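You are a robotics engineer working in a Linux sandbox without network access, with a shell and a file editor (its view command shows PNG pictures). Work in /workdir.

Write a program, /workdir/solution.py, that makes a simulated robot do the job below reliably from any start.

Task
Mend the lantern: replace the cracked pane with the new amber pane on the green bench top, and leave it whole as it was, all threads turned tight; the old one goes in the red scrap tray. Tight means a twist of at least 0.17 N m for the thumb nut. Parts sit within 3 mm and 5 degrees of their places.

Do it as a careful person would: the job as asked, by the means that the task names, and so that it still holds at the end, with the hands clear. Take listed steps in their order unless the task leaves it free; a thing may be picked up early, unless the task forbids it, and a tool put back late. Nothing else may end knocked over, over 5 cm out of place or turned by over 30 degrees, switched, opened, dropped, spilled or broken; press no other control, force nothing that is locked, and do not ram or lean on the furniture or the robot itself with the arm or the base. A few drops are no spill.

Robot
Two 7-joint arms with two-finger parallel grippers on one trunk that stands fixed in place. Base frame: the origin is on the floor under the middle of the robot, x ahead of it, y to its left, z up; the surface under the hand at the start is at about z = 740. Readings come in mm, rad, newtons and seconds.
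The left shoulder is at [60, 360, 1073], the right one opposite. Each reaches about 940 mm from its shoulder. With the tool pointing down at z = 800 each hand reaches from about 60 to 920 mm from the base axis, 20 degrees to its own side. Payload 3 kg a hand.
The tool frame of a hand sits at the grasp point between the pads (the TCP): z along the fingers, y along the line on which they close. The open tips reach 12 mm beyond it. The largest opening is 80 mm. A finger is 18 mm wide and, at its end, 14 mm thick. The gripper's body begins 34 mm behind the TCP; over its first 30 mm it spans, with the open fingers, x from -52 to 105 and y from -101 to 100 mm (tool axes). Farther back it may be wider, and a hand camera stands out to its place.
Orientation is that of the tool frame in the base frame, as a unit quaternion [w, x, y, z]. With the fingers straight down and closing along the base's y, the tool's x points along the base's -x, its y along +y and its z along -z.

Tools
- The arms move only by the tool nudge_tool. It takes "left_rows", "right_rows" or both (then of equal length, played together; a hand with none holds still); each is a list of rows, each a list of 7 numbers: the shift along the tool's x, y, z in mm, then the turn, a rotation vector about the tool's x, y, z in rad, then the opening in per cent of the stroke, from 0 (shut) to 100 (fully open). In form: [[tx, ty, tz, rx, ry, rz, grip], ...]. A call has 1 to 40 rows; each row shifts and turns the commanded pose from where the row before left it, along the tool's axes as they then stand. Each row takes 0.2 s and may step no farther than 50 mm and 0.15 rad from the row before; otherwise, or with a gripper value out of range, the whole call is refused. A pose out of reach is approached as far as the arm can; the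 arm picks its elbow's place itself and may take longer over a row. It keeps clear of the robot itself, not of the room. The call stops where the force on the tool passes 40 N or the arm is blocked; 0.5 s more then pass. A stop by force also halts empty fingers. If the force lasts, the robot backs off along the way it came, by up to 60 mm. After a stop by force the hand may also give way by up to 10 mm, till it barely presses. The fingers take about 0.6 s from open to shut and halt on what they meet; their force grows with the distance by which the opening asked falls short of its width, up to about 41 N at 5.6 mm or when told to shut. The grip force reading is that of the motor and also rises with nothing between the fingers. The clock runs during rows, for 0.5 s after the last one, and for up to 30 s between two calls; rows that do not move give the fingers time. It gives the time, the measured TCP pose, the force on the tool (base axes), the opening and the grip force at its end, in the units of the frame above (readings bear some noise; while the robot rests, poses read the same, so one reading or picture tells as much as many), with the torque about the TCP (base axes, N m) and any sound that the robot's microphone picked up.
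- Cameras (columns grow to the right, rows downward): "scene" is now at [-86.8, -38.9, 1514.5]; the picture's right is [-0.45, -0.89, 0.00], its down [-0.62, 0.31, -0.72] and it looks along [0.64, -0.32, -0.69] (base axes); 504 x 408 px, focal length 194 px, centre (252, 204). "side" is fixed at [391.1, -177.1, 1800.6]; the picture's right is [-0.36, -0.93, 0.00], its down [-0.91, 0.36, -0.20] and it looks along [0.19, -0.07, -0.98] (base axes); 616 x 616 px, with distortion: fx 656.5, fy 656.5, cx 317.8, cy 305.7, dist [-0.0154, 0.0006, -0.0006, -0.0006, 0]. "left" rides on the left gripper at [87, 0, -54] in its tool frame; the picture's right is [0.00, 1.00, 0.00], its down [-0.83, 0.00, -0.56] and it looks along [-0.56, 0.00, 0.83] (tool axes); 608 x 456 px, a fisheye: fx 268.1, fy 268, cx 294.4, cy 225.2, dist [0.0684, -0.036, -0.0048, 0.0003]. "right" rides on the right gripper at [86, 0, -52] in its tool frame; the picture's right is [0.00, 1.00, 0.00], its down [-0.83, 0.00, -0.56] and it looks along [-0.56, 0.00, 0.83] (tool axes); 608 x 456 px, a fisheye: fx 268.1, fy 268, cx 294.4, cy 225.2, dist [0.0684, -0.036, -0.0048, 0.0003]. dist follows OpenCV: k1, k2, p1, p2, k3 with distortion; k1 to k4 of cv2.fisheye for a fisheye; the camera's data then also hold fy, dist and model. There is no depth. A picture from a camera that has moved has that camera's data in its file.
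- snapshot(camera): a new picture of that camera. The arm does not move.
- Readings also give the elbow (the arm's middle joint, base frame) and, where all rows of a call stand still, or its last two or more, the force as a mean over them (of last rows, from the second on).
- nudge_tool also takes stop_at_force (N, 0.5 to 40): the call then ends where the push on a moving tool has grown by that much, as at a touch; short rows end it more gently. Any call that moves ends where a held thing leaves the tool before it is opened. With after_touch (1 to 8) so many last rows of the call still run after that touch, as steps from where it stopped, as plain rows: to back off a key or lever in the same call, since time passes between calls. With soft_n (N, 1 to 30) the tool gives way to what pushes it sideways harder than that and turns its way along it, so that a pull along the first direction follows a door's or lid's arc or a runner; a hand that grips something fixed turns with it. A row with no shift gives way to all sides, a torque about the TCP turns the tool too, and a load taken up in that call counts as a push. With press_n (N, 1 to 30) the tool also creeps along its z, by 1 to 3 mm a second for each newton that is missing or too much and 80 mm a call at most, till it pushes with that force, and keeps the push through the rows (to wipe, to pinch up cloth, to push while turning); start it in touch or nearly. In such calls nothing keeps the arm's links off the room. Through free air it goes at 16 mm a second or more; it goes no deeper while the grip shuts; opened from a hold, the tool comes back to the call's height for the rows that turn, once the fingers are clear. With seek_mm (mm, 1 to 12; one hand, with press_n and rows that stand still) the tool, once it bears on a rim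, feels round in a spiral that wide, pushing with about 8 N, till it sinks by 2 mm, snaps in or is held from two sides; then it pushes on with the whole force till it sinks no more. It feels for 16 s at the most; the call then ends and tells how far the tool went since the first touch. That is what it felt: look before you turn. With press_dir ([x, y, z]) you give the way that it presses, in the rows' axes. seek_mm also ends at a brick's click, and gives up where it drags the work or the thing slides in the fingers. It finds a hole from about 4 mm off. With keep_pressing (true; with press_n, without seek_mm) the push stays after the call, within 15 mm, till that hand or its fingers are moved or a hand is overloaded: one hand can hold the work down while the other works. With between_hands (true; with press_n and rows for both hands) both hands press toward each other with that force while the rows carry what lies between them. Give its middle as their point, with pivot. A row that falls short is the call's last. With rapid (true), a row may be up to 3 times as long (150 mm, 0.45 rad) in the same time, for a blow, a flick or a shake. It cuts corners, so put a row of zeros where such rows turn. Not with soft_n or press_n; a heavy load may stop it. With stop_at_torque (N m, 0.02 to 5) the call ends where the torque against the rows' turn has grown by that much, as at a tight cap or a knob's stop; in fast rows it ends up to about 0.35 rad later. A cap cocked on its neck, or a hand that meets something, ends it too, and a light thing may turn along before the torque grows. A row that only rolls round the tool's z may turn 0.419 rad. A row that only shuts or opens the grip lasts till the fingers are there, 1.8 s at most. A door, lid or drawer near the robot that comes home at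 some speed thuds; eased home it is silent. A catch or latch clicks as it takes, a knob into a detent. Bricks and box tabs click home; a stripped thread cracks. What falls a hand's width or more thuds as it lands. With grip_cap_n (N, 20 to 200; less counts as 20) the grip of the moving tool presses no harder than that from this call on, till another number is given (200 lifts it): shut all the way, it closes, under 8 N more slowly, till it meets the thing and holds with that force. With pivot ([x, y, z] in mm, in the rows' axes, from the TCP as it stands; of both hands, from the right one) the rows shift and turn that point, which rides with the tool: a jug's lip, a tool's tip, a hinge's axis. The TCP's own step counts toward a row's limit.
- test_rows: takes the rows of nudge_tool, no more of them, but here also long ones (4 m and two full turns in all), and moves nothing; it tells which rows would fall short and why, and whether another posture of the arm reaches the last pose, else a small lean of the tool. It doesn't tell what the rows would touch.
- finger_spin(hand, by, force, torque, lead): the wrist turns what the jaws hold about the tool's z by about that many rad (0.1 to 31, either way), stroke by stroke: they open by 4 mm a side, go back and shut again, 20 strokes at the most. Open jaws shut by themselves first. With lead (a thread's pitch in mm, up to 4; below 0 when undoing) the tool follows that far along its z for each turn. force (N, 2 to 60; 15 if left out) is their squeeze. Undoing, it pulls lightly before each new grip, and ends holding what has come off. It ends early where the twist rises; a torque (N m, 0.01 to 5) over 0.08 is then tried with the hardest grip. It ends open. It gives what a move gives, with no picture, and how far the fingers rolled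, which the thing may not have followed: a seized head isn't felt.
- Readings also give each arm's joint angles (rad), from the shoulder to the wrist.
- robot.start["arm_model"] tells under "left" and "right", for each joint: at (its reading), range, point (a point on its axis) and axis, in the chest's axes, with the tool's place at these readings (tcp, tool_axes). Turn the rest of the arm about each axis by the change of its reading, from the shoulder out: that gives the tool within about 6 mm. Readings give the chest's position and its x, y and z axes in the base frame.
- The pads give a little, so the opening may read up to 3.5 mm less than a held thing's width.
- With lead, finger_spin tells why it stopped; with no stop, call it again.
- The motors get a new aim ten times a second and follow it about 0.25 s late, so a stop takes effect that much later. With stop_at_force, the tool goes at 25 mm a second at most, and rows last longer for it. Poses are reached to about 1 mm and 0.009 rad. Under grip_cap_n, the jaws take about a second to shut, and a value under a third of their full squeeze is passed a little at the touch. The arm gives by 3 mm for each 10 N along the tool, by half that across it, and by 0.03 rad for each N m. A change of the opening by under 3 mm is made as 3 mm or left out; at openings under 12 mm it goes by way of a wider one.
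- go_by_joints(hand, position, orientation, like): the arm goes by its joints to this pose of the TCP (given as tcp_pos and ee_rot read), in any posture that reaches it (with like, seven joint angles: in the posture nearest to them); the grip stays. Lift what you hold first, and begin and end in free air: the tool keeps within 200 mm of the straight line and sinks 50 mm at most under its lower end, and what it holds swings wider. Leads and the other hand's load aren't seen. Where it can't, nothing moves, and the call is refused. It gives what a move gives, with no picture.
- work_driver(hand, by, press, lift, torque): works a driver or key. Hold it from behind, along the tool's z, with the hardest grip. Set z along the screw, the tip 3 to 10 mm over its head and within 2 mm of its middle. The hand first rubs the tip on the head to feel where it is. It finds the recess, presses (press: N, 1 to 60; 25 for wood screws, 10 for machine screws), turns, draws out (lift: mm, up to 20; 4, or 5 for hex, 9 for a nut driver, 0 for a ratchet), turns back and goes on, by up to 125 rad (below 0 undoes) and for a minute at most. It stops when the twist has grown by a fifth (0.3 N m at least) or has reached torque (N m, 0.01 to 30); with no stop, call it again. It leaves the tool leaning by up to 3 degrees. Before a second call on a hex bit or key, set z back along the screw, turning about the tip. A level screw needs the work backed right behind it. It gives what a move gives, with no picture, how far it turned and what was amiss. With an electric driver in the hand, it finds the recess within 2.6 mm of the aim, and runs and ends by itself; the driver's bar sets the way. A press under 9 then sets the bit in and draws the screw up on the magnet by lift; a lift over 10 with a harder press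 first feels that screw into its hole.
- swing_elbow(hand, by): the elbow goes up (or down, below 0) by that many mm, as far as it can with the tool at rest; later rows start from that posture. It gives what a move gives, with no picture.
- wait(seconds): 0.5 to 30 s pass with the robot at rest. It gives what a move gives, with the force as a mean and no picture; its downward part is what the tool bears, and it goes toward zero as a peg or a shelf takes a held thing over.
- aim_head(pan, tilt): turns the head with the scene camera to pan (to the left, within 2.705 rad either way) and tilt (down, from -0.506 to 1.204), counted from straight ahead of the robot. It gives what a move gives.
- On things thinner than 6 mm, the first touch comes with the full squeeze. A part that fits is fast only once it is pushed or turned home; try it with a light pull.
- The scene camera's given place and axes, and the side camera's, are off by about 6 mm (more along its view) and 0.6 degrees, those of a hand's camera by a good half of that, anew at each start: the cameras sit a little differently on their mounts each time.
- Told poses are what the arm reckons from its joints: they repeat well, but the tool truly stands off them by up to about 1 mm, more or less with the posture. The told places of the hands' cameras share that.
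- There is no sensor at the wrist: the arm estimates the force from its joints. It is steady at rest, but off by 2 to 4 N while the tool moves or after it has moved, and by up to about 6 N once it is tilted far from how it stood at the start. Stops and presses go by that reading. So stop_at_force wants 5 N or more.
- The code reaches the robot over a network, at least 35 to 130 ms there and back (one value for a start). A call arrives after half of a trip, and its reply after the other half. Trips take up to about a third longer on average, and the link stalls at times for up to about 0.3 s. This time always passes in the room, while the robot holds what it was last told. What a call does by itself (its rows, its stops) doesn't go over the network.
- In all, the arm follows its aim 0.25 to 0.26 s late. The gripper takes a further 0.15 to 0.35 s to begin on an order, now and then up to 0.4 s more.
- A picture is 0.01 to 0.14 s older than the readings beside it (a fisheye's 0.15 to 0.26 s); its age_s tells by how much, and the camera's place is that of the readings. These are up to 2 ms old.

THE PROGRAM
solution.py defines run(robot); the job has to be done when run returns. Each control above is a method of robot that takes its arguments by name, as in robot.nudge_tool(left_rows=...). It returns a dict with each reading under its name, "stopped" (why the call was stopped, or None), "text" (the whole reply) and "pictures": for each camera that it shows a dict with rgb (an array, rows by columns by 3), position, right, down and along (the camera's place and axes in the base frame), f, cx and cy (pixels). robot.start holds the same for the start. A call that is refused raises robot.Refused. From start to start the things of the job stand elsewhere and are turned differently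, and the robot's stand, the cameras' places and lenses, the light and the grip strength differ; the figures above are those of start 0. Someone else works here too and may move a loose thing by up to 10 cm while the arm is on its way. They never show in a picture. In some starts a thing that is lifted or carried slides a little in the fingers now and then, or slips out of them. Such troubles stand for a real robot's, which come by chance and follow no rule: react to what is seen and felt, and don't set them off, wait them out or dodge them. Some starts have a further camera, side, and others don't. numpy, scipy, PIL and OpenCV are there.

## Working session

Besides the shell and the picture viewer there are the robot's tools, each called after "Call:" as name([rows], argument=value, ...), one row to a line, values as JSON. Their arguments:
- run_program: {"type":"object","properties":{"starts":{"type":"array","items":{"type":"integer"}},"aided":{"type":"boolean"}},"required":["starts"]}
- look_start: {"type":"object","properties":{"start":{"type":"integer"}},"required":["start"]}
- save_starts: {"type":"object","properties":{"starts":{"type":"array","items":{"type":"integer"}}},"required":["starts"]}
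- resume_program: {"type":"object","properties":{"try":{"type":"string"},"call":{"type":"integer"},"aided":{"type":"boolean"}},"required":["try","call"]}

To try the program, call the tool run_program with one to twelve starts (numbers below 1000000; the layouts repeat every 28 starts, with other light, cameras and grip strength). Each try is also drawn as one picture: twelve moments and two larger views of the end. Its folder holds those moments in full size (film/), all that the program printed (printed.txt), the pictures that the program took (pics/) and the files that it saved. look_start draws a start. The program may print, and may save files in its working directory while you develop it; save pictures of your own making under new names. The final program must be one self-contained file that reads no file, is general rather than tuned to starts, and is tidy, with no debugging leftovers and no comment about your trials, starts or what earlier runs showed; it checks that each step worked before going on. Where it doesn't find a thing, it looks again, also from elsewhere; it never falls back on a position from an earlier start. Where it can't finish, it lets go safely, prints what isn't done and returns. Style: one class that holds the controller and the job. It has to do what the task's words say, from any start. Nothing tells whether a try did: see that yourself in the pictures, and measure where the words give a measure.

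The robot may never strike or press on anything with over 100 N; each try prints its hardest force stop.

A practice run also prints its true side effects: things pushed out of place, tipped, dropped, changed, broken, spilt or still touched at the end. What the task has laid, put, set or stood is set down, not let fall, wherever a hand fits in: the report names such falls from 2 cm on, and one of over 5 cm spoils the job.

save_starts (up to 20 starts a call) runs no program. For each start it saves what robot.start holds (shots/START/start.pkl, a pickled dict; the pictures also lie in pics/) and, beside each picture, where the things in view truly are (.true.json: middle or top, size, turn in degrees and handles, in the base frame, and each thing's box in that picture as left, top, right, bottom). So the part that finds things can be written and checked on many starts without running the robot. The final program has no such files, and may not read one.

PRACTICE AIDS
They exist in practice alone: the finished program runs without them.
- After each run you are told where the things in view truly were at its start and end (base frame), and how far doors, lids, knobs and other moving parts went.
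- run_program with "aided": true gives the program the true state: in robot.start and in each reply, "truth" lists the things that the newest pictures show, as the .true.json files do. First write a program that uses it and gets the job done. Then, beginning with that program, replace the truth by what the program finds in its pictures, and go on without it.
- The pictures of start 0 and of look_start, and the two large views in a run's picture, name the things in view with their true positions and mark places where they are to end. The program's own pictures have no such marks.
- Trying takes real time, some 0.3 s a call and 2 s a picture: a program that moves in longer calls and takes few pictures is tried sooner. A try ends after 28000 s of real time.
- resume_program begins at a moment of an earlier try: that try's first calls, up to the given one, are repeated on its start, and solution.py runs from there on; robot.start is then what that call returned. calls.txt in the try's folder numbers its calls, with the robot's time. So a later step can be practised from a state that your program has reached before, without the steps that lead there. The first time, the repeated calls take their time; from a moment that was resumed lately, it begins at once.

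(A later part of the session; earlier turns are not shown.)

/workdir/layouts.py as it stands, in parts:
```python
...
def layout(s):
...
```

```bash
cd /workdir; cat src/f_job.py; cat harness.py
```

```text
    # ----------------------------------------------------------------------------- handling

    def hover(self, tool, height):
        """This pose raised by height; at the lantern till all is above its top, as it may have been moved."""
        if gap(tool, self.lantern.T) < 2 * WALL:
            moving = [thing(fingers(0), tool)] + ([thing(self.held.solids, tool @ self.hold)] if self.held else [])
            height = max(height, outline([self.lantern])[:, 2].max() + 20 - outline(moving)[:, 2].min())
        return raised(tool, height)

    def choose_grasp(self, part):
        """A pose of the tool on the part; for a loose one such that it can be brought to its place."""
        T = self.where(part)
        if part.kind == "nut" and tilt_of(T) > 0.3:
            return self.lying_grasp(part)
        goals = [T] if part.seated or part.kind == "nut" else [self.lantern.T @ part.home @ pose(turn=yaw * UP) for yaw in (0, np.pi)]
        grasp = self.best_of([(G, [T @ G, goal @ G]) for G in part.grasps for goal in goals])
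        if grasp is None and part.kind == "pane":
            grasp = self.best_of([(G, [T @ G, raised(T @ G, 35)]) for G in LEANING_GRASPS])
        if grasp is None:
            raise RuntimeError(f"{part.name} is out of reach")
        return grasp

    def lying_grasp(self, nut):
        """A grasp across a nut that has fallen over, with the hand leaning far toward its head."""
        place = at_height(nut.T @ pose((0, 0, 14.5)), outline([nut])[:, 2].min() + 17)[:3, 3]
        yaws = [bearing(nut.T[:3, 2])] if tilt_of(nut.T) < 2.7 else np.arange(0, 6.2, np.pi / 6)
        for lean in LEANS[::-1]:
            poses = [pose(place, lean * heading(yaw + np.pi / 2)) @ tool_down((0, 0, 0), yaw + turn)
                     for yaw in yaws for turn in (0, np.pi)]
            rooms = self.rooms(poses, nut.opening, self.things(but=nut))
            tool = self.best_of([(T, [T, raised(T, 35)]) for T, room in zip(poses, rooms) if room > 1])
            if tool is not None:
                return inverse(nut.T) @ tool
        raise RuntimeError(f"{nut.name} lies out of reach")

    def take(self, part):
        """Close the fingers on the part."""
        for _ in range(6):
            grasp = self.choose_grasp(part)
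            self.opening = part.opening
            self.travel(self.hover(self.where(part) @ grasp, 35))
            if not self.locate(self.lantern if part.seated else part):
                continue
            target = self.where(part) @ grasp
            self.align(raised(target, 26))
            if self.descend(target, step=5) < 2.5:
                hold = inverse(self.tool()) @ self.where(part)
                self.set_opening(0)
                if abs(self.read("gripper_width") - part.width) < 3.6:
                    self.held, self.hold = part, pose((hold[0, 3], inverse(grasp)[1, 3], hold[2, 3]))
                    self.hold[:3, :3] = inverse(grasp)[:3, :3]
                    return
                self.set_opening(part.opening)
            self.move(raised(target, 35))
        raise RuntimeError(f"{part.name} can't be grasped")

    def lift(self):
        """Draw the held part straight up, clear of where it stood."""
        part = self.held
        part.solids, part.seated = KINDS[part.kind]["solids"], False
        self.assemble()
        if not self.move(self.hover(self.aim, 36), step=8):
            raise RuntimeError(f"{part.name} is stuck")

    def let_go(self, seated=False):
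        part, self.held = self.held, None
        part.T, part.seated = self.tool() @ self.hold, seated
        self.assemble()
        self.set_opening(part.opening)
        self.move(raised(self.aim, 35), step=20, rest=4)

    def bare_spots(self, part):
        """Poses for the part on bare bench; those with enough room and near the lantern come first."""
        free = self.bare.copy()
        booked = [thing(other.solids, other.spot) for other in self.parts
                  if other is not part and other.spot is not None]
        for item in self.things() + booked:
            cv2.fillConvexPoly(free, footprint(item, self.cells[0, 0]), 0)
        clearance = cv2.distanceTransform(np.pad(free, 1), cv2.DIST_L2, 5)[1:-1, 1:-1] * CELL
        places, spots = self.cells[::4, ::4], []
        remoteness = (np.linalg.norm(places - self.lantern.T[:3, 3], axis=-1)
                      + np.maximum(np.linalg.norm((places - self.shoulder)[..., :2], axis=-1), 600))
        for yaw in np.arange(0, part.period, np.pi / 12):
            shape = np.zeros((49, 49), np.uint8)
            cv2.fillConvexPoly(shape, footprint(thing(part.solids, upright(0, 0, 0, yaw)), -24 * CELL), 1)
            room = cv2.erode(clearance, shape)[::4, ::4]
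            merit = 8 * np.minimum(room, self.leeway) - remoteness
            spots += [(m, place, yaw) for m, place in zip(merit[room > 14], places[room > 14])]
        return (upright(*place, yaw) for _, place, yaw in sorted(spots, key=lambda spot: -spot[0]))

    def plan_parking(self):
        """Book places for the two big parts, so that the nuts are put elsewhere."""
        for self.leeway in (36, 24, 15):
            self.roof.spot = self.frame.spot = None
            for part in (self.roof, self.frame):
                part.spot = next((T for T in self.bare_spots(part) if self.usable([T @ G for G in part.grasps], 20)), None)
            if self.frame.spot is not None:
                return
        raise RuntimeError("there is no room on the bench for the lantern's parts")

    def set_down(self, choose):
        """Bring the held part down on the first bare spot for which choose gives a tool pose."""
        tries = 0
        for spot in self.bare_spots(self.held):
            goal = choose(spot)
            if goal is None or self.route(raised(goal, 30)) is None:
                continue
            resting = goal @ self.hold
            self.travel(raised(goal, 30))
            self.check_hold(self.look())
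            goal = resting @ inverse(self.hold)
            self.descend(raised(goal, 8), step=5)
            if self.descend(raised(goal, -4)) < 8 + self.unseen_slide():
                return
            self.move(raised(goal, 30))
            cv2.fillConvexPoly(self.bare, footprint(thing(self.held.solids, resting), self.cells[0, 0]), 0)
            tries += 1
            if tries == 4:
                break
        raise RuntimeError(f"there is no place to put {self.held.name}")

    def unseen_slide(self):
        """How far the held part may hang lower than it is thought to."""
        return 22 if self.held.kind == "pane" else 3

    def park(self):
        part = self.held
        self.set_down(lambda spot: self.carry_pose(spot, part.period, 18))
        part.spot = None
        self.let_go()
        self.locate(part)

    def stand_up(self, nut):
        """Set a nut that has fallen over down again, as nearly upright as the hand can lean, till it stands."""
        def choose(spot):
            leaning = sorted((tool_down((0, 0, 0), 0) @ pose(turn=(0, lean, 0)) for lean in LEANS),
                             key=lambda T: tilt_of(T @ self.hold))
            for T in leaning[:8]:
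                T = raised(T, -outline([thing(NUT, T @ self.hold)])[:, 2].min())
                poses = [spot @ upright(0, 0, 0, yaw) @ T for yaw in np.arange(0, 6.2, np.pi / 6)]
                tool = self.best_of([(T, [T, raised(T, 35)]) for T in poses])
                if tool is not None:
                    return tool
            return None

        for _ in range(5):
            if nut.seated or tilt_of(nut.T) < 0.3:
                return
            self.take(nut)
            self.lift()
            self.set_down(choose)
            self.let_go()
            self.find(nut)
        raise RuntimeError(f"{nut.name} can't be stood up")

    def regrasp(self):
        """Stand the held pane on the bench, and shift the fingers round it to the middle of its top."""
        pane = self.held
        grasp = min(pane.grasps, key=lambda G: np.linalg.norm(turn_between(G, inverse(self.hold))))

        def choose(spot):
            poses = [spot, spot @ upright(0, 0, 0, np.pi)]
            T = self.best_of([(T, [T @ grasp, T @ inverse(self.hold)]) for T in poses], 25)
            return None if T is None else T @ inverse(self.hold)

        self.set_down(choose)
        target = at_height(self.tool() @ self.hold, BENCH) @ grasp
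        self.held = None
        self.set_opening(12.5)
        self.move(target, step=6, rest=1)
        self.held, self.hold = pane, inverse(grasp)
        self.play([target] * 4, [0] * 4)
        standing = at_height(self.tool() @ self.hold, BENCH)
        self.hold = inverse(self.tool()) @ standing @ pose((pane_shift(self.look(), standing), 0, 0))
        self.lift()

    def seat(self, rise=0.0):
        """Lower the held part into its place in the lantern, or to rise above it."""
        part, failures = self.held, 0
        for _ in range(10):
            period = part.period if part.kind == "nut" else np.pi
            goal = self.carry_pose(self.lantern.T @ raised(part.home, rise), period)
            if goal is None:
                raise RuntimeError(f"{part.name} can't be brought to its place")
            self.travel(self.hover(goal, part.depth + 20))
            view = self.look()
            self.check_hold(view)
            if not self.locate(self.lantern, view):
                continue
            T, yaw = self.lantern.T @ raised(part.home, rise), yaw_of(self.tool() @ self.hold)
            goal = upright(*T[:3, 3], yaw - (part.kind != "nut") * wrapped(yaw - yaw_of(T), np.pi)) @ inverse(self.hold)
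            self.align(raised(goal, part.depth + 6 + self.unseen_slide()))
            if self.lower(goal, part.depth):
                return
            self.move(at_height(self.aim, goal[2, 3] + part.depth + 6 + self.unseen_slide()), step=8)
            failures += 1
            if part.kind == "pane" and failures % 2 == 0:
                self.regrasp()
        raise RuntimeError(f"{part.name} doesn't go into its place")

    def lower(self, goal, depth):
        """Lower the held part by depth into goal, feeling for the way in if it bears on a rim."""
        entered = raised(goal, max(depth - 7, -1))
        if self.descend(entered) > 3:
            self.play([self.aim] * 3, press_n=8, seek_mm=4)
            if self.tool()[2, 3] > entered[2, 3] + 3:
                return False
            goal = at_height(self.aim, goal[2, 3])
        if self.aim[2, 3] > goal[2, 3] + 8:
            self.descend(raised(goal, 5), step=5)
        return self.descend(raised(goal, -2)) < 1.5 + self.unseen_slide()

    def lay_in_tray(self):
        """Lean the held pane over the tray's floor, set its foot down and let it sink on a finger."""
        pane = self.held
        for _ in range(4):
            options = []
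            for yaw in yaw_of(self.tray.T) + np.arange(0, 2 * np.pi, np.pi / 12):
                for back, turn in ((42, 0), (42, np.pi), (28, 0), (28, np.pi)):
                    foot = upright(*self.tray.T[:2, 3], BENCH + 5.5, yaw) @ pose((0, back, 0), (0.66, 0, 0))
                    goal = foot @ upright(0, 0, 0, turn) @ inverse(self.hold)
                    options.append(((goal, -heading(yaw + np.pi / 2)), [goal, raised(goal, 40)]))
            choice = self.best_of(options, 3)
            if choice is None:
                raise RuntimeError("the scrap tray is out of reach")
            goal, away = choice
            before = self.tray.T
            self.travel(raised(goal, 40))
            if self.locate(self.tray):
                goal = self.tray.T @ inverse(before) @ goal
                self.descend(raised(goal, 8), step=5)
                if self.descend(raised(goal, -4)) < self.unseen_slide():
                    break
                self.move(raised(goal, 40))
        else:
            raise RuntimeError("the cracked pane doesn't go into the tray")
        self.held = pane.T = None
        self.move(raised(self.aim, 1))
        for width in (12, 24, 40, 60, 80):
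            self.set_opening(width)
        self.move(shifted(self.aim, 5 * away - 4 * UP), step=3)
        self.move(shifted(self.aim, 12 * away), step=3, rest=1)
        self.move(raised(self.aim, 60), step=20, rest=4)

    # --------------------------------------------------------------------------------- nuts

    def stroke_range(self, place):
        """The longest run of rolls through which the hand has room at this place."""
        rolls = np.arange(*EASY_ROLLS, 0.05)
        tall = [item for item in self.things() if item is not self.lantern]
        free = np.array([*self.rooms([tool_down(place, self.yaw_for(place, roll)) for roll in rolls], things=tall)]) > 12
        edges = np.flatnonzero(np.diff(np.r_[0, free, 0])).reshape(-1, 2)
        first, last = max(edges, key=lambda run: run[1] - run[0], default=(0, 0))
        if last - first < 6:
            raise RuntimeError("there is no room to turn a nut")
        return sorted(self.yaw_for(place, rolls[[first, last - 1]]))

    def yaw(self, T):
        return self.yaw_for(T[:3, 3], self.attitude(T)[1])

    def rolling(self, place, first, last, rise=0.0):
        """The poses of a roll about the tool's own axis, from one yaw to another."""
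        shares = np.linspace(0, 1, int(abs(last - first) / 0.4) + 2)[1:]
        return [tool_down(place + rise * share * UP, first + (last - first) * share) for share in shares]

    def grip_anew(self, place, yaw, then=()):
        """Open, roll the hand back to yaw, close it on the nut with the TCP at place and go on through then."""
        eased, now, above = at_height(self.aim, self.tool()[2, 3]), self.yaw(self.aim), place + 2 * UP
        back = [eased, tool_down(above, now), *self.rolling(above, now, yaw)]
        if not self.play([eased] + back, [0] + [self.held.opening] * len(back)):
            raise RuntimeError("the hand met something beside a nut")
        self.aim = self.tool()
        self.play([tool_down(place, yaw)] * 2 + list(then), [self.held.opening] + [0] * (1 + len(then)))

    def unscrew(self):
        nut = self.held
        place = self.where(nut)[:3, 3] + NUT_GRIP * UP
        low, high = self.stroke_range(place)
        turns = 0.0
        for needed in THREAD / PITCH + np.array([0.6, 2.0, 4.0]):
            while turns < needed:
                more = min((high - low) / (2 * np.pi), needed - turns + 0.01)
                before, after = np.minimum(THREAD, np.array([turns, turns + more]) * PITCH)
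                start = place + before * UP
                self.grip_anew(start, low, self.rolling(start, low, low + more * 2 * np.pi, after - before))
                turns += more
            self.hold = inverse(tool_down((0, 0, self.tool()[2, 3] - self.where(nut)[2, 3] - THREAD), 0))
            if self.comes_off():
                return
        raise RuntimeError("a thumb nut doesn't come off")

    def comes_off(self):
        """Raise the nut a little. If the lantern rises with it, lower it again."""
        start = self.aim
        self.held.seated = False
        self.assemble()
        self.move(raised(start, 6), step=3, rest=4)
        found = fit(self.lantern, [self.look()], self.things(but=self.lantern), (5, 5, 4, 0.04, 0.04, 0.1))
        self.held.seated = True
        if (found.T @ self.held.home)[2, 3] < self.where(self.held)[2, 3] + 2.5:
            return True
        self.move(start, step=2)
        return False

    def screw_down(self):
        """Run the nut down its stud, and then pull it round bit by bit till it is tight.

        One reading of the twist tells little, and its offset is learnt while the nut runs freely.
        The nut is tight once two grips have slipped on it with the readings over TIGHT, or once it
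        drags the pressed-down lantern round, which takes clearly more than that."""
        place = at_height(self.tool() @ self.hold, BENCH + SEAT["nut"] + NUT_GRIP)[:3, 3]
        low, high = self.stroke_range(place)
        turns, spent, wary, slips, idle, twists = 0.0, True, 0, 0, [], []
        while turns < THREAD / PITCH + 2:
            if spent:
                self.grip_anew(place + max(0, THREAD - turns * PITCH) * UP, high)
            before, to_go = self.yaw(self.aim), (THREAD / PITCH - 0.15 - turns) * 2 * np.pi
            if to_go > PULL and wary <= 0:
                wary = 0 if self.press_round(min(before - low, to_go), stop_at_torque=0.4) else 12
                idle += [] if wary else [self.read("moment")[2]]
            else:
                self.press_round(PULL)
                wary -= 1
                twists.append(self.read("moment")[2] - np.median(idle or 0))
            sunk = self.tool()[2, 3] < place[2] - 1.8
            slips += sunk and sum(twists[-6:]) > 6 * TIGHT
            if slips == 2 or (sum(twists[-1:]) > TIGHT / 2 and self.dragged(place) > 0.4 * PULL):
                return
            turns += (before - self.yaw(self.aim)) / (2 * np.pi)
            spent = sunk or self.yaw(self.aim) - low < PULL
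        raise RuntimeError("a thumb nut doesn't get tight")

    def press_round(self, angle, **options):
        """Turn the held nut clockwise, pressing on it."""
        yaw = self.yaw(self.aim)
        return self.play(self.rolling(self.aim[:3, 3], yaw, yaw - angle), press_n=10, **options)

    def dragged(self, place):
        """How far the lantern has turned clockwise round the stud at place since it was last seen."""
        view, last = self.look(), self.lantern.T
        guesses = [pose(place, -angle * UP) @ pose(-place) @ last for angle in np.arange(0, 0.6, 0.04)]
        fits = [fit(thing(self.lantern.solids, T), [view], play=(1, 1, 0, 0, 0, 0.02), reaches=(6, 2)) for T in guesses]
        found = max(fits, key=lambda found: found.count)
        if found.share > 0.35:
            self.lantern.T = found.T
        return turn_between(self.lantern.T, last)[2]

    # -------------------------------------------------------------------------------- steps

    def persist(self, step):
        """Do the step; if its part slips out of the fingers, find that and begin again."""
        for _ in range(4):
            try:
                return step()
            except Slipped:
                self.recover()
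        raise RuntimeError("a part keeps slipping out of the fingers")

    def recover(self):
        """Find where the part that has left the fingers has come to rest."""
        part, self.held = self.held, None
        part.T, part.seated = self.tool() @ self.hold, False
        self.assemble()
        self.opening = part.opening
        self.move(self.hover(self.aim, 50), rest=8)
        if part is self.old_pane and gap(part.T, self.tray.T) < 100 and self.tray_holds_pane():
            part.T = None
            return
        self.find(part)
        if part.kind == "pane":
            part.seated = gap(part.T, self.rack.T) > 20
            part.solids = PANE if part.seated else PANE + RACK
            self.assemble()

    def take_off(self, part):
        if part.kind == "nut":
            self.stand_up(part)
        if not self.parked(part):
            self.take(part)
            if part.kind == "nut" and part.seated:
                self.unscrew()
            self.lift()
            self.park()

    def scrap_old_pane(self):
        if self.old_pane.seated:
            self.take(self.old_pane)
            self.lift()
            self.lay_in_tray()
            if not self.tray_holds_pane():
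                raise RuntimeError("the cracked pane can't be seen in the tray")

    def put_on(self, part):
        if part.seated:
            return
        if part.kind == "nut":
            self.stand_up(part)
        self.take(part)
        self.lift()
        if part.kind == "pane" and self.hold[2, 2] > -0.997:
            self.regrasp()
        self.seat(THREAD if part.kind == "nut" else 0)
        if part.kind == "nut":
            self.screw_down()
        self.let_go(seated=True)
        self.locate(self.lantern)

    def steps(self):
        first, second = self.nuts
        return [("find the things", self.take_stock),
                ("take off the first nut", lambda: self.take_off(first)),
                ("take off the second nut", lambda: self.take_off(second)),
                ("take off the roof", lambda: self.take_off(self.roof)),
                ("take off the frame", lambda: self.take_off(self.frame)),
                ("put the cracked pane in the tray", self.scrap_old_pane),
                ("put in the new pane", lambda: self.put_on(self.new_pane)),
                ("put on the frame", lambda: self.put_on(self.frame)),
                ("put on the roof", lambda: self.put_on(self.roof)),
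                ("screw on the first nut", lambda: self.put_on(second)),
                ("screw on the second nut", lambda: self.put_on(first)),
                ("draw back", self.draw_back)]

    def draw_back(self):
        self.opening = 80.0
        self.travel(tool_down((350, -330 * self.side, BENCH + 380), np.pi))

    def give_up(self):
        """Leave the held part where it is borne, on the bench or in the tray, and draw back."""
        try:
            if self.held and (self.held.seated or self.read("contact_force")[2] > 5):
                self.let_go()
            elif self.held:
                self.lay_in_tray() if self.held.kind == "pane" else self.park()
            self.move(self.hover(self.aim, 40), stop_at_force=10)
            self.draw_back()
        except (RuntimeError, self.robot.Refused) as trouble:
            print(f"The arm stays where it is: {trouble}.")

    def mend(self):
        steps = self.steps()
        for number, (_, step) in enumerate(steps):
            try:
                self.persist(step)
            except (RuntimeError, self.robot.Refused) as trouble:
                print(f"Stopped: {trouble}. Not done: {', '.join(name for name, _ in steps[number:])}.")
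                self.give_up()
                return
        print("The lantern is mended.")


def run(robot):
    LanternMender(robot).mend()
"""dev harness: logging + checkpoints around core.LanternMender"""
import sys,os,pickle,time,json,traceback,builtins
sys.path.insert(0,'/workdir')
import numpy as np, core
from core import *
np.set_printoptions(suppress=True,precision=2,linewidth=250)
LOG=None;QUIET=[]
def log(*a):
    global LOG
    if LOG is None: LOG=open('log.txt','w')
    print(*a,file=LOG,flush=True)
class Proxy:
    def __init__(s,r,n0=0):
        s.r=r;s.n=n0;s.t=r.start.get('time_s',0);s.start=r.start;s.Refused=r.Refused;s.truth=r.start.get('truth',[]);s.m=None;s.snaps=0;s.verbose=True
    def heldlog(s):
        m=s.m;T=m.tool()@m.hold;h={'nut':11,'roof':24,'frame':7,'pane':43.5}[m.held.kind];c=carry_points(T,(0,0,h))
        t=min([t for t in s.truth if m.held.kind in t['name']] or [None],key=lambda t:t and np.linalg.norm(np.array(t['centre'])-c))
        if t:
            d=(np.array(t['centre'])-c)
            if np.linalg.norm(d)>3.5: log('    HELD off',d,'tilt',t['tilt'],round(np.degrees(tilt_of(T))))
    def __getattr__(s,name):
        f=getattr(s.r,name)
        def g(**k):
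            o=f(**k);s.n+=1;s.t=o.get('time_s',s.t)
            if name=='snapshot': s.snaps+=1;s.truth=o.get('truth',[]);s.m and s.m.held and s.heldlog();log(f'  #{s.n} snap',*[f"[{t['name']} {t['centre']} yaw{t['yaw']} tilt{t['tilt']}]" for t in s.truth if t.get('tilt',0)>2 and not(s.m and s.m.held and s.m.held.kind in t['name'])])
            else:
                h=s.m.hand if s.m else 'right'
                extra=[l.replace('the force on the tool changed by as much as was asked','force').replace('; the commanded pose','|').split('|')[0].replace('stopped in ','').replace(' (right hand)','').replace(' (left hand)','')[:150] for l in o['text'].split('\n') if l and not l.startswith(('left','right','time_s','chest','head'))]
                rows=k.get(h+'_rows',[])
                opt={a:b for a,b in k.items() if not a.endswith('_rows')}
                if h+'_tcp_pos' in o: log(f"  #{s.n} [{s.t:.0f}] {name if name!='nudge_tool' else len(rows)} {opt or ''} p{o[h+'_tcp_pos']} F{o[h+'_contact_force']} Mz{o[h+'_moment'][2]} w{o[h+'_gripper_width']} q7 {o[h+'_joint angles'][6]}",*extra)
            return o
        return g
def fmt(T): return f"({T[0,3]:.1f},{T[1,3]:.1f},{T[2,3]:.1f} yaw{np.degrees(yaw_of(T)):.1f} tilt{np.degrees(np.arccos(min(1,abs(T[2,2])))):.1f})"
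def install(m,P):
    f0=core.fit;BUSY=[0];mv=core.make_view;REC=open('fits.pkl','wb')
    def make_view(*a,**k):
        v=mv(*a,**k);v.k=P.snaps;v.n=P.n;return v
    core.make_view=make_view
    def fit(item,views,*a,**k):
        if BUSY[0]:
            return f0(item,views,*a,**k)
        if k.get('reaches')==(6,2): 
            r=f0(item,views,*a,**k);QUIET.append(f'{r.count}/{r.share:.2f}');return r
        rec=dict(item=thing(item.solids,item.T),views=[dict(k=v.k,n=v.n,mount=inverse(v.told)@v.T,hidden_by=v.hidden_by) for v in views],a=a,k=k,truth=P.truth,hand=m.hand)
        r=f0(item,views,*a,**k);rec['r']=r;pickle.dump(rec,REC);REC.flush();c=carry_points(r.T,np.mean([np.min([s.middle-s.half for s in item.solids[:1]],0),np.max([s.middle+s.half for s in item.solids[:1]],0)],0))
        T=[t for t in P.truth if 'centre' in t];tt=''
        want={id(NUT):'nut',id(ROOF):'roof',id(FRAME):'frame',id(TRAY):'tray'}.get(id(item.solids),'pane' if item.solids[0] is PANE[0] else 'white lantern')
        T=[t for t in T if want in t['name']]
        if T:
            t=min(T,key=lambda t:np.linalg.norm(np.array(t['centre'])-c))
            top=carry_points(r.T,[0,0,t['size'][2]/2]);tt=f" err{top-np.array(t['centre'])} {np.degrees(wrapped(yaw_of(r.T)-np.radians(t['yaw']),np.pi/2)):.1f} tilt{t['tilt']}"
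        log(f"    fit {want} {len(views)}v share {r.share:.2f} n{r.count} {fmt(r.T)} moved{r.T[:3,3]-item.T[:3,3]}{tt}")
        return r
    core.fit=fit
    s0=core.search
    def search(*a,**k):
        r=s0(*a,**k);log('    search',a[1][0][0],*[f'{s:.2f}@{T[0,3]:.0f},{T[1,3]:.0f},{T[2,3]:.0f}/{np.degrees(yaw_of(T)):.0f}' for s,T in r]);return r
    core.search=search
    p0=core.pane_shift
    def ps(v,T):
        r=p0(v,T);t=min([t for t in P.truth if t['name']=='amber pane'] or [dict(centre=[0,0,0])],key=lambda t:np.linalg.norm(np.array(t['centre'])-T[:3,3]));log('    pane_shift',r,'true',carry_points(inverse(T),t['centre']));return r
    core.pane_shift=ps
    c0=core.crack_share
    def crack(*a):
        r=c0(*a)
        if r>=0: log("    crack",fmt(a[1]),round(r,3))
        return r
    core.crack_share=crack
    b0=LanternMender.best_fit
    def best_fit(self,item,views,guesses,**k):
        BUSY[0]=len(guesses)>3;r=b0(self,item,views,guesses,**k)
        if BUSY[0]: log('    best of',len(guesses),f'{len(views)}v',f'{r.share:.2f}',r.count,r.count and fmt(r.T),r.count and r.T[:3,2],[(t['centre'],t['yaw'],t['tilt']) for t in P.truth if getattr(item,'kind','?') in t['name']])
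        BUSY[0]=0;return r
    LanternMender.best_fit=best_fit
    for name in 'find take lift let_go park regrasp seat lower lay_in_tray unscrew screw_down dragged stroke_range comes_off check_hold calibrate'.split()+EXTRA:
        def wrap(name,f):
            def g(self,*a,**k):
                name=='dragged' or log(f' > {name}',*[getattr(x,'name','') for x in a]);r=f(self,*a,**k)
                if name=='check_hold': log('    hold',self.hold[:3,3],Rotation.from_matrix(self.hold[:3,:3]@np.diag([1,-1,-1])).as_rotvec().round(3).tolist())
                elif name=='dragged': log(f' < dragged {r:.3f}',*QUIET[:6],[t['yaw'] for t in P.truth if t['name']=='white lantern']);QUIET.clear()
                elif r is not None and name!='calibrate': log(f' < {name}',r)
                return r
            return g
        if hasattr(LanternMender,name): setattr(LanternMender,name,wrap(name,getattr(LanternMender,name)))
EXTRA=['recover','stand_up','give_up','tray_holds_pane']
def run(robot,resume=None,until=None,before=None):
    first=0
    if resume:
        ck=pickle.load(open(resume,'rb'));P=Proxy(robot,ck['n']);P.start=ck['start']
        m=LanternMender.__new__(LanternMender);m.__dict__.update(ck['vars']);m.robot=P;first=ck['step']
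    else:
        P=Proxy(robot);m=LanternMender(P)
    P.m=m;install(m,P)
    if before: before(m)
    all_steps=m.steps;t0=time.time()
    def steps():
        out=[]
        for k,(name,f) in enumerate(all_steps()):
            if k<first or (until is not None and k>until): continue
            def g(k=k,name=name,f=f):
                log(f'== step {k} {name} call {P.n} t {P.t:.0f} real {time.time()-t0:.0f} cpu {time.process_time():.0f}')
                v={a:b for a,b in vars(m).items() if a not in('robot','steps')}
                pickle.dump(dict(vars=v,n=P.n,step=k,start={a:b for a,b in P.start.items() if a!='pictures'}),open(f'ck{k}.pkl','wb'))
                try: f()
                except BaseException as e:
                    log('EXC',repr(e),*[f.name for f in traceback.extract_tb(e.__traceback__) if f.name not in('g','<lambda>')]);raise
            out.append((name,g))
        return out
    m.steps=steps
    m.mend()
    log(f'== end call {P.n} t {P.t:.0f} real {time.time()-t0:.0f} cpu {time.process_time():.0f}')
```

```bash
cd /workdir; ls runs | sed 's/_start.*//' | uniq -c | tail -20 | tr '\n' ' '; echo; grep -l "Slipped" runs/*/log.txt | while read f; do echo "$f"; grep -B2 "EXC Slipped" $f | cut -c1-230; done
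```

```text
      1 016       1 017       1 018       1 019       1 020       2 021       1 022       3 023       4 024       1 025       2 026       2 027       1 028       4 029       4 030       1 031       4 032       6 033      12 034      12 035 
runs/029_start3/log.txt
runs/034_start19/log.txt
runs/034_start25/log.txt
runs/035_start10/log.txt
 > seat 
  #210 [441] 17  p[488.5, 194.2, 970.5] F[0.4, 0.4, -1.7] Mz-0.07 w0.0 q7 -0.494 heard: thud row 8: the held thing left the tool
EXC Slipped('the new pane slipped out of the fingers') put_on seat travel play
runs/035_start13/log.txt
 > lift
  #215 [436] 5  p[535.1, -54.7, 791.5] F[0.8, 0.2, -1.0] Mz-0.01 w0.0 q7 -0.511 row 5: the held thing left the tool
EXC Slipped('a thumb nut slipped out of the fingers') put_on lift move play
runs/035_start19/log.txt
 > seat 
  #165 [356] 23  p[523.3, 187.5, 970.8] F[-1.3, 0.1, -0.3] Mz-0.25 w0.0 q7 1.388 row 5: the held thing left the tool
EXC Slipped('the new pane slipped out of the fingers') put_on seat travel play
runs/035_start3/log.txt
 > park
  #119 [293] 34  p[404.8, -119.3, 910.1] F[1.1, -1.9, 1.0] Mz-0.13 w0.0 q7 -1.131 row 12: the held thing left the tool
EXC Slipped('the frame slipped out of the fingers') take_off park set_down travel play
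```

```bash
cd /workdir; ls runs/035_start19 runs/035_start19/film; cat runs/035_start19/printed.txt | head; cat lg.sh sm.py; cat layouts.py | head -40
```

```text
runs/035_start19:
calls.txt
ck0.pkl
ck1.pkl
ck10.pkl
ck11.pkl
ck2.pkl
ck3.pkl
ck4.pkl
ck5.pkl
ck6.pkl
ck7.pkl
ck8.pkl
ck9.pkl
film
film.png
fits.pkl
log.txt
pics
printed.txt
solution.py

runs/035_start19/film:
00_0s.png
01_27s.png
02_69s.png
03_101s.png
04_132s.png
05_166s.png
06_236s.png
07_298s.png
08_371s.png
09_458s.png
10_634s.png
11_729s.png
The lantern is mended.
#!/bin/bash
# lg.sh run_start from_step [to_step]
awk -v a="== step $2 " -v b="== step ${3:-99} " 'index($0,a){p=1} index($0,b){p=0} p' runs/$1/log.txt | sed "s/ \[cracked pane [^]]*\] [^]]*\]//" | grep -v '^  File\|^    [a-z_. =]*(\|^ *[~^]*$\|^Traceback\|^    try' | sed "s/{'stop_at_force': 6}/SF/; s/yaw//; s/ tilt0.0//; s/ tilt0$//" | cut -c1-${W:-200}
"""summary of anomalies in runs"""
import sys,glob,re
for f in sorted(glob.glob(f'/workdir/runs/{sys.argv[1]}_*/log.txt'),key=lambda f:int(f.split('start')[1].split('/')[0])):
    out=[];step=None;n=0;stops=0
    for l in open(f):
        if l.startswith('== step'): step=l.split()[2]
        m=re.match(r'  #(\d+)',l)
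        if m: n=m.group(1)
        if l.startswith('EXC'): out.append(f'{step}#{n}:'+l[4:70].strip().replace('RuntimeError',''))
        elif 'HELD off' in l: out.append(f'{step}#{n}:'+re.sub(r' +',' ',l.strip()[5:]))
        elif l.startswith(' > find'): out.append(f'{step}#{n}:find')
        elif 'seek_mm' in l: out.append(f'{step}#{n}:seek')
        elif '< lower False' in l: out.append(f'{step}#{n}:lowerF')
        elif '< comes_off False' in l: out.append(f'{step}#{n}:stuck')
        elif '< tray_holds_pane False' in l: out.append(f'{step}#{n}:trayF')
        m=re.search(r'stops so far: (\d+), the hardest at (\d+)',l)
        if m and int(m.group(1))>stops: stops=int(m.group(1));out.append(f'{step}#{n}:STOP{m.group(2)}')
        m=re.search(r'F\[(.*?)\]',l)
        if m and 'press_n' not in l and max(abs(float(x)) for x in m.group(1).split(','))>14: out.append(f'{step}#{n}:F{m.group(1)}')
    print(f.split('/')[-2][4:],' | '.join(out[:int(sys.argv[2]) if len(sys.argv)>2 else 9]),len(out) if len(out)>9 else '')
import json,glob,pickle,numpy as np
def layout(s):
    L={'nuts':set()}
    for f in glob.glob(f'/workdir/shots/{s}/pics/*.true.json'):
        for t in json.load(open(f))['things']:
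            n=t['name']
            if 'centre' not in t: continue
            if n=='thumb nut': L['nuts'].add(tuple(t['centre']))
            elif n=='amber pane':
                if t['centre'][2]<793: L['new']=t
            else: L[n]=t
    return L
if __name__=='__main__':
  for s in range(28):
    L=layout(s)
    sh={'L':np.array([60,360]),'R':np.array([60,-360])}
    out=f'{s:2d} '
    if 'leaflet' in L:
        lf=L['leaflet'];a=np.radians(lf['yaw']);u=np.array([np.cos(a),np.sin(a)]);n=np.array([-u[1],u[0]])
        out+=' '.join(f"nut(u{(np.array(p[:2])-lf['centre'][:2])@u:5.0f} n{(np.array(p[:2])-lf['centre'][:2])@n:5.0f})" for p in sorted(L['nuts']))
    for k,v in sh.items():
        out+=f" |{k} nuts "+' '.join(f"{np.linalg.norm(np.array(p[:2])-v):.0f}" for p in L['nuts'])+f" new {np.linalg.norm(L['new']['centre'][:2]-v):.0f}"
        if 'red scrap tray' in L: out+=f" tray {np.linalg.norm(L['red scrap tray']['centre'][:2]-v):.0f}"
    print(out)
```

```bash
cd /workdir; grep -H "left the tool" runs/*/log.txt | cut -c1-200; echo; for f in runs/034_start19 runs/034_start25 runs/029_start3; do grep -B3 -A3 "Slipped" $f/log.txt | cut -c1-200 | head -12; done; python - <<'E'
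import sys; sys.path.insert(0,'/workdir')
from layouts import *
L=layout(19)
for k,v in L.items(): print(k,v)
E
python sm.py 034 12; python sm.py 035 12
```

```text
runs/023_start3/log.txt:  #70 [172] 23  p[461.3, -27.7, 909.7] F[0.6, 0.3, 0.3] Mz-0.13 w0.0 q7 0.073 heard: thud stopped in row 11 (right hand): the held thing left the tool; the commanded pose is no
runs/027_start3/log.txt:  #174 [381] 34  p[375.9, 10.3, 910.0] F[-1.5, 0.8, -0.5] Mz-0.22 w0.0 q7 -1.99 stopped in row 5 (right hand): the held thing left the tool; the commanded pose is now the measu
runs/034_start19/log.txt:  #119 [283] 24  p[760.1, -15.0, 778.2] F[-2.0, -0.1, -1.4] Mz-0.19 w0.0 q7 1.23 row 21: the held thing left the tool
runs/034_start25/log.txt:  #105 [270] 5  p[425.8, -254.7, 930.2] F[0.5, 0.9, 0.2] Mz-0.06 w0.0 q7 -0.393 row 5: the held thing left the tool
runs/035_start10/log.txt:  #210 [441] 17  p[488.5, 194.2, 970.5] F[0.4, 0.4, -1.7] Mz-0.07 w0.0 q7 -0.494 heard: thud row 8: the held thing left the tool
runs/035_start13/log.txt:  #215 [436] 5  p[535.1, -54.7, 791.5] F[0.8, 0.2, -1.0] Mz-0.01 w0.0 q7 -0.511 row 5: the held thing left the tool
runs/035_start19/log.txt:  #165 [356] 23  p[523.3, 187.5, 970.8] F[-1.3, 0.1, -0.3] Mz-0.25 w0.0 q7 1.388 row 5: the held thing left the tool
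runs/035_start3/log.txt:  #119 [293] 34  p[404.8, -119.3, 910.1] F[1.1, -1.9, 1.0] Mz-0.13 w0.0 q7 -1.131 row 12: the held thing left the tool

    if not self.play(route):
           ~~~~~~~~~^^^^^^^
  File "/workdir/core.py", line 563, in play
    raise Slipped(f"{self.held.name} slipped out of the fingers")
core.Slipped: the frame slipped out of the fingers

 > recover
  #120 [285] 10  p[760.0, -14.4, 817.8] F[-1.0, 0.4, -0.9] Mz-0.02 w42.1 q7 1.223
    return self.play(self.line(self.aim, goal, step) + [goal] * rest, **options)
           ~~~~~~~~~^^^^^^^^^^^^^^^^^^^^^^^^^^^^^^^^^^^^^^^^^^^^^^^^^^^^^^^^^^^^
  File "/workdir/core.py", line 563, in play
    raise Slipped(f"{self.held.name} slipped out of the fingers")
core.Slipped: the roof slipped out of the fingers

 > recover
  #106 [273] 10  p[425.5, -254.6, 970.0] F[0.2, 0.4, 0.8] Mz-0.09 w50.0 q7 -0.389
    self.play([back[-1], back[-1], *then], [self.held.opening] + [0] * (1 + len(then)))
    ~~~~~~~~~^^^^^^^^^^^^^^^^^^^^^^^^^^^^^^^^^^^^^^^^^^^^^^^^^^^^^^^^^^^^^^^^^^^^^^^^^^
  File "/workdir/core.py", line 546, in play
    raise Slipped(f"{self.held.name} slipped out of the fingers")
core.Slipped: a thumb nut slipped out of the fingers

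 > recover
  #265 [562] 10  p[390.6, -137.4, 915.0] F[-1.0, 0.3, -0.1] Mz-0.24 w36.0 q7 -3.135
--
    self.play([back[-1], back[-1], *then], [self.held.opening] + [0] * (1 + len(then)))
    ~~~~~~~~~^^^^^^^^^^^^^^^^^^^^^^^^^^^^^^^^^^^^^^^^^^^^^^^^^^^^^^^^^^^^^^^^^^^^^^^^^^
  File "/workdir/core.py", line 546, in play
nuts {(444.0, 351.0, 871.0), (589.0, 325.0, 871.0)}
white lantern {'name': 'white lantern', 'centre': [517.0, 338.0, 807.0], 'size': [136.0, 136.0, 134.0], 'yaw': -55.0, 'tilt': 0, 'foot_top_z': [740.0, 874.0], 'box': [175, 113, 251, 200]}
new {'name': 'amber pane', 'centre': [866.0, 81.0, 791.0], 'size': [93.0, 5.0, 87.0], 'yaw': -45.0, 'tilt': 0, 'foot_top_z': [748.0, 835.0], 'box': [116, 287, 145, 328]}
lantern frame {'name': 'lantern frame', 'centre': [517.0, 338.0, 847.0], 'size': [128.0, 128.0, 14.0], 'yaw': -55.0, 'tilt': 0, 'foot_top_z': [840.0, 854.0], 'box': [170, 132, 237, 206]}
lantern roof {'name': 'lantern roof', 'centre': [517.0, 338.0, 878.0], 'size': [128.0, 128.0, 48.0], 'yaw': -55.0, 'tilt': 0, 'foot_top_z': [854.0, 902.0], 'box': [120, 134, 236, 244]}
cracked pane {'name': 'cracked pane', 'centre': [474.0, 309.0, 795.0], 'size': [93.0, 5.0, 87.0], 'yaw': -55.0, 'tilt': 0, 'foot_top_z': [752.0, 839.0]}
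red scrap tray {'name': 'red scrap tray', 'centre': [660.0, 128.0, 752.0], 'size': [170.0, 150.0, 25.0], 'yaw': 149.0, 'tilt': 0, 'foot_top_z': [740.0, 765.0], 'box': [93, 186, 160, 274]}
leaflet {'name': 'leaflet', 'centre': [707.0, 478.0, 885.0], 'size': [420.0, 136.0, 290.0], 'yaw': -37.0, 'tilt': 0, 'foot_top_z': [740.0, 1030.0], 'box': [208, 160, 398, 405]}
start5  
start6 10#276:seek 
start8 9#220:seek 
start10  
start11  
start13 6#156:F-1.4, 0.6, 17.7 | 6#161:F-1.5, -1.2, 18.3 | 6#166:F-1.7, -2.7, 15.9 | 6#171:F1.0, 0.4, 21.5 | 6#177:F1.8, 3.0, 18.2 | 6#183:F1.4, 1.4, 23.1 | 6#188:F1.3, 0.0, 33.4 | 6#194:F2.1, 0.1, 28.9 | 6#199:F-0.1, -0.5, 30.5 | 6#204:F0.0, -2.0, 31.5 | 6#209:F0.9, -0.2, 27.7 | 6#296:F0.7, -1.9, 14.9 21
start14 8#202:seek | 9#219:seek 
start16 9#207:seek 
start17  
start19 4#120:find 
start21 2#117:STOP40 | 9#231:seek 
start25 3#106:find | 4#109:STOP63 
start2 6#162:seek | 9#212:seek | 10#355:off [ 3.41 -0.93 0.91] tilt 0 0 | 10#357:off [ 3.29 -1.12 0.91] tilt 0 0 
start3 4#119:Slipped('the frame slipped out of the fingers') take_off park set_ | 4#120:find 
start4 1#53:off [-0.5 -0.15 -5.8 ] tilt 0 1 | 1#56:off [-0.41 0.92 -5.7 ] tilt 1 0 | 10#339:off [-2.94 -2.07 -1.39] tilt 0 0 | 10#343:off [-3.23 -1.32 -1.19] tilt 0 0 | 10#345:off [-3.27 -0.96 -1.19] tilt 0 0 | 10#347:off [-3.4 -0.69 -1.1 ] tilt 0 0 | 10#349:off [-3.4 -0.33 -1.1 ] tilt 0 0 | 10#351:off [-3.58 -0.05 -1. ] tilt 0 0 | 10#362:off [-2.78 2.76 0.89] tilt 0 1 | 10#364:off [-2.35 2.87 0.8 ] tilt 0 0 | 10#366:off [-2.52 3.06 1. ] tilt 0 0 | 10#368:off [-2.56 3.66 0.9 ] tilt 0 0 15
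start5  
start7  
start10 3#149:off [ 0.33 0.76 -4.1 ] tilt 0 0 | 6#210:Slipped('the new pane slipped out of the fingers') put_on seat tra | 6#211:find 
start12 10#300:seek 
start13 9#215:Slipped('a thumb nut slipped out of the fingers') put_on lift move | 9#216:find | 10#334:seek 
start15 9#270:seek | 10#488:off [3.31 1.18 0.55] tilt 0 1 | 10#496:off [2.74 0.13 2.45] tilt 0 1 
start18  
start19 6#155:off [ -6.16 -12.04 -22.6 ] tilt 11 0 | 6#162:off [-1.96 -3.86 -0.7 ] tilt 0 0 | 6#165:Slipped('the new pane slipped out of the fingers') put_on seat tra | 6#166:find 
start25 6#164:seek | 8#192:off [ 0.09 0.03 -4.19] tilt 1 0 
```

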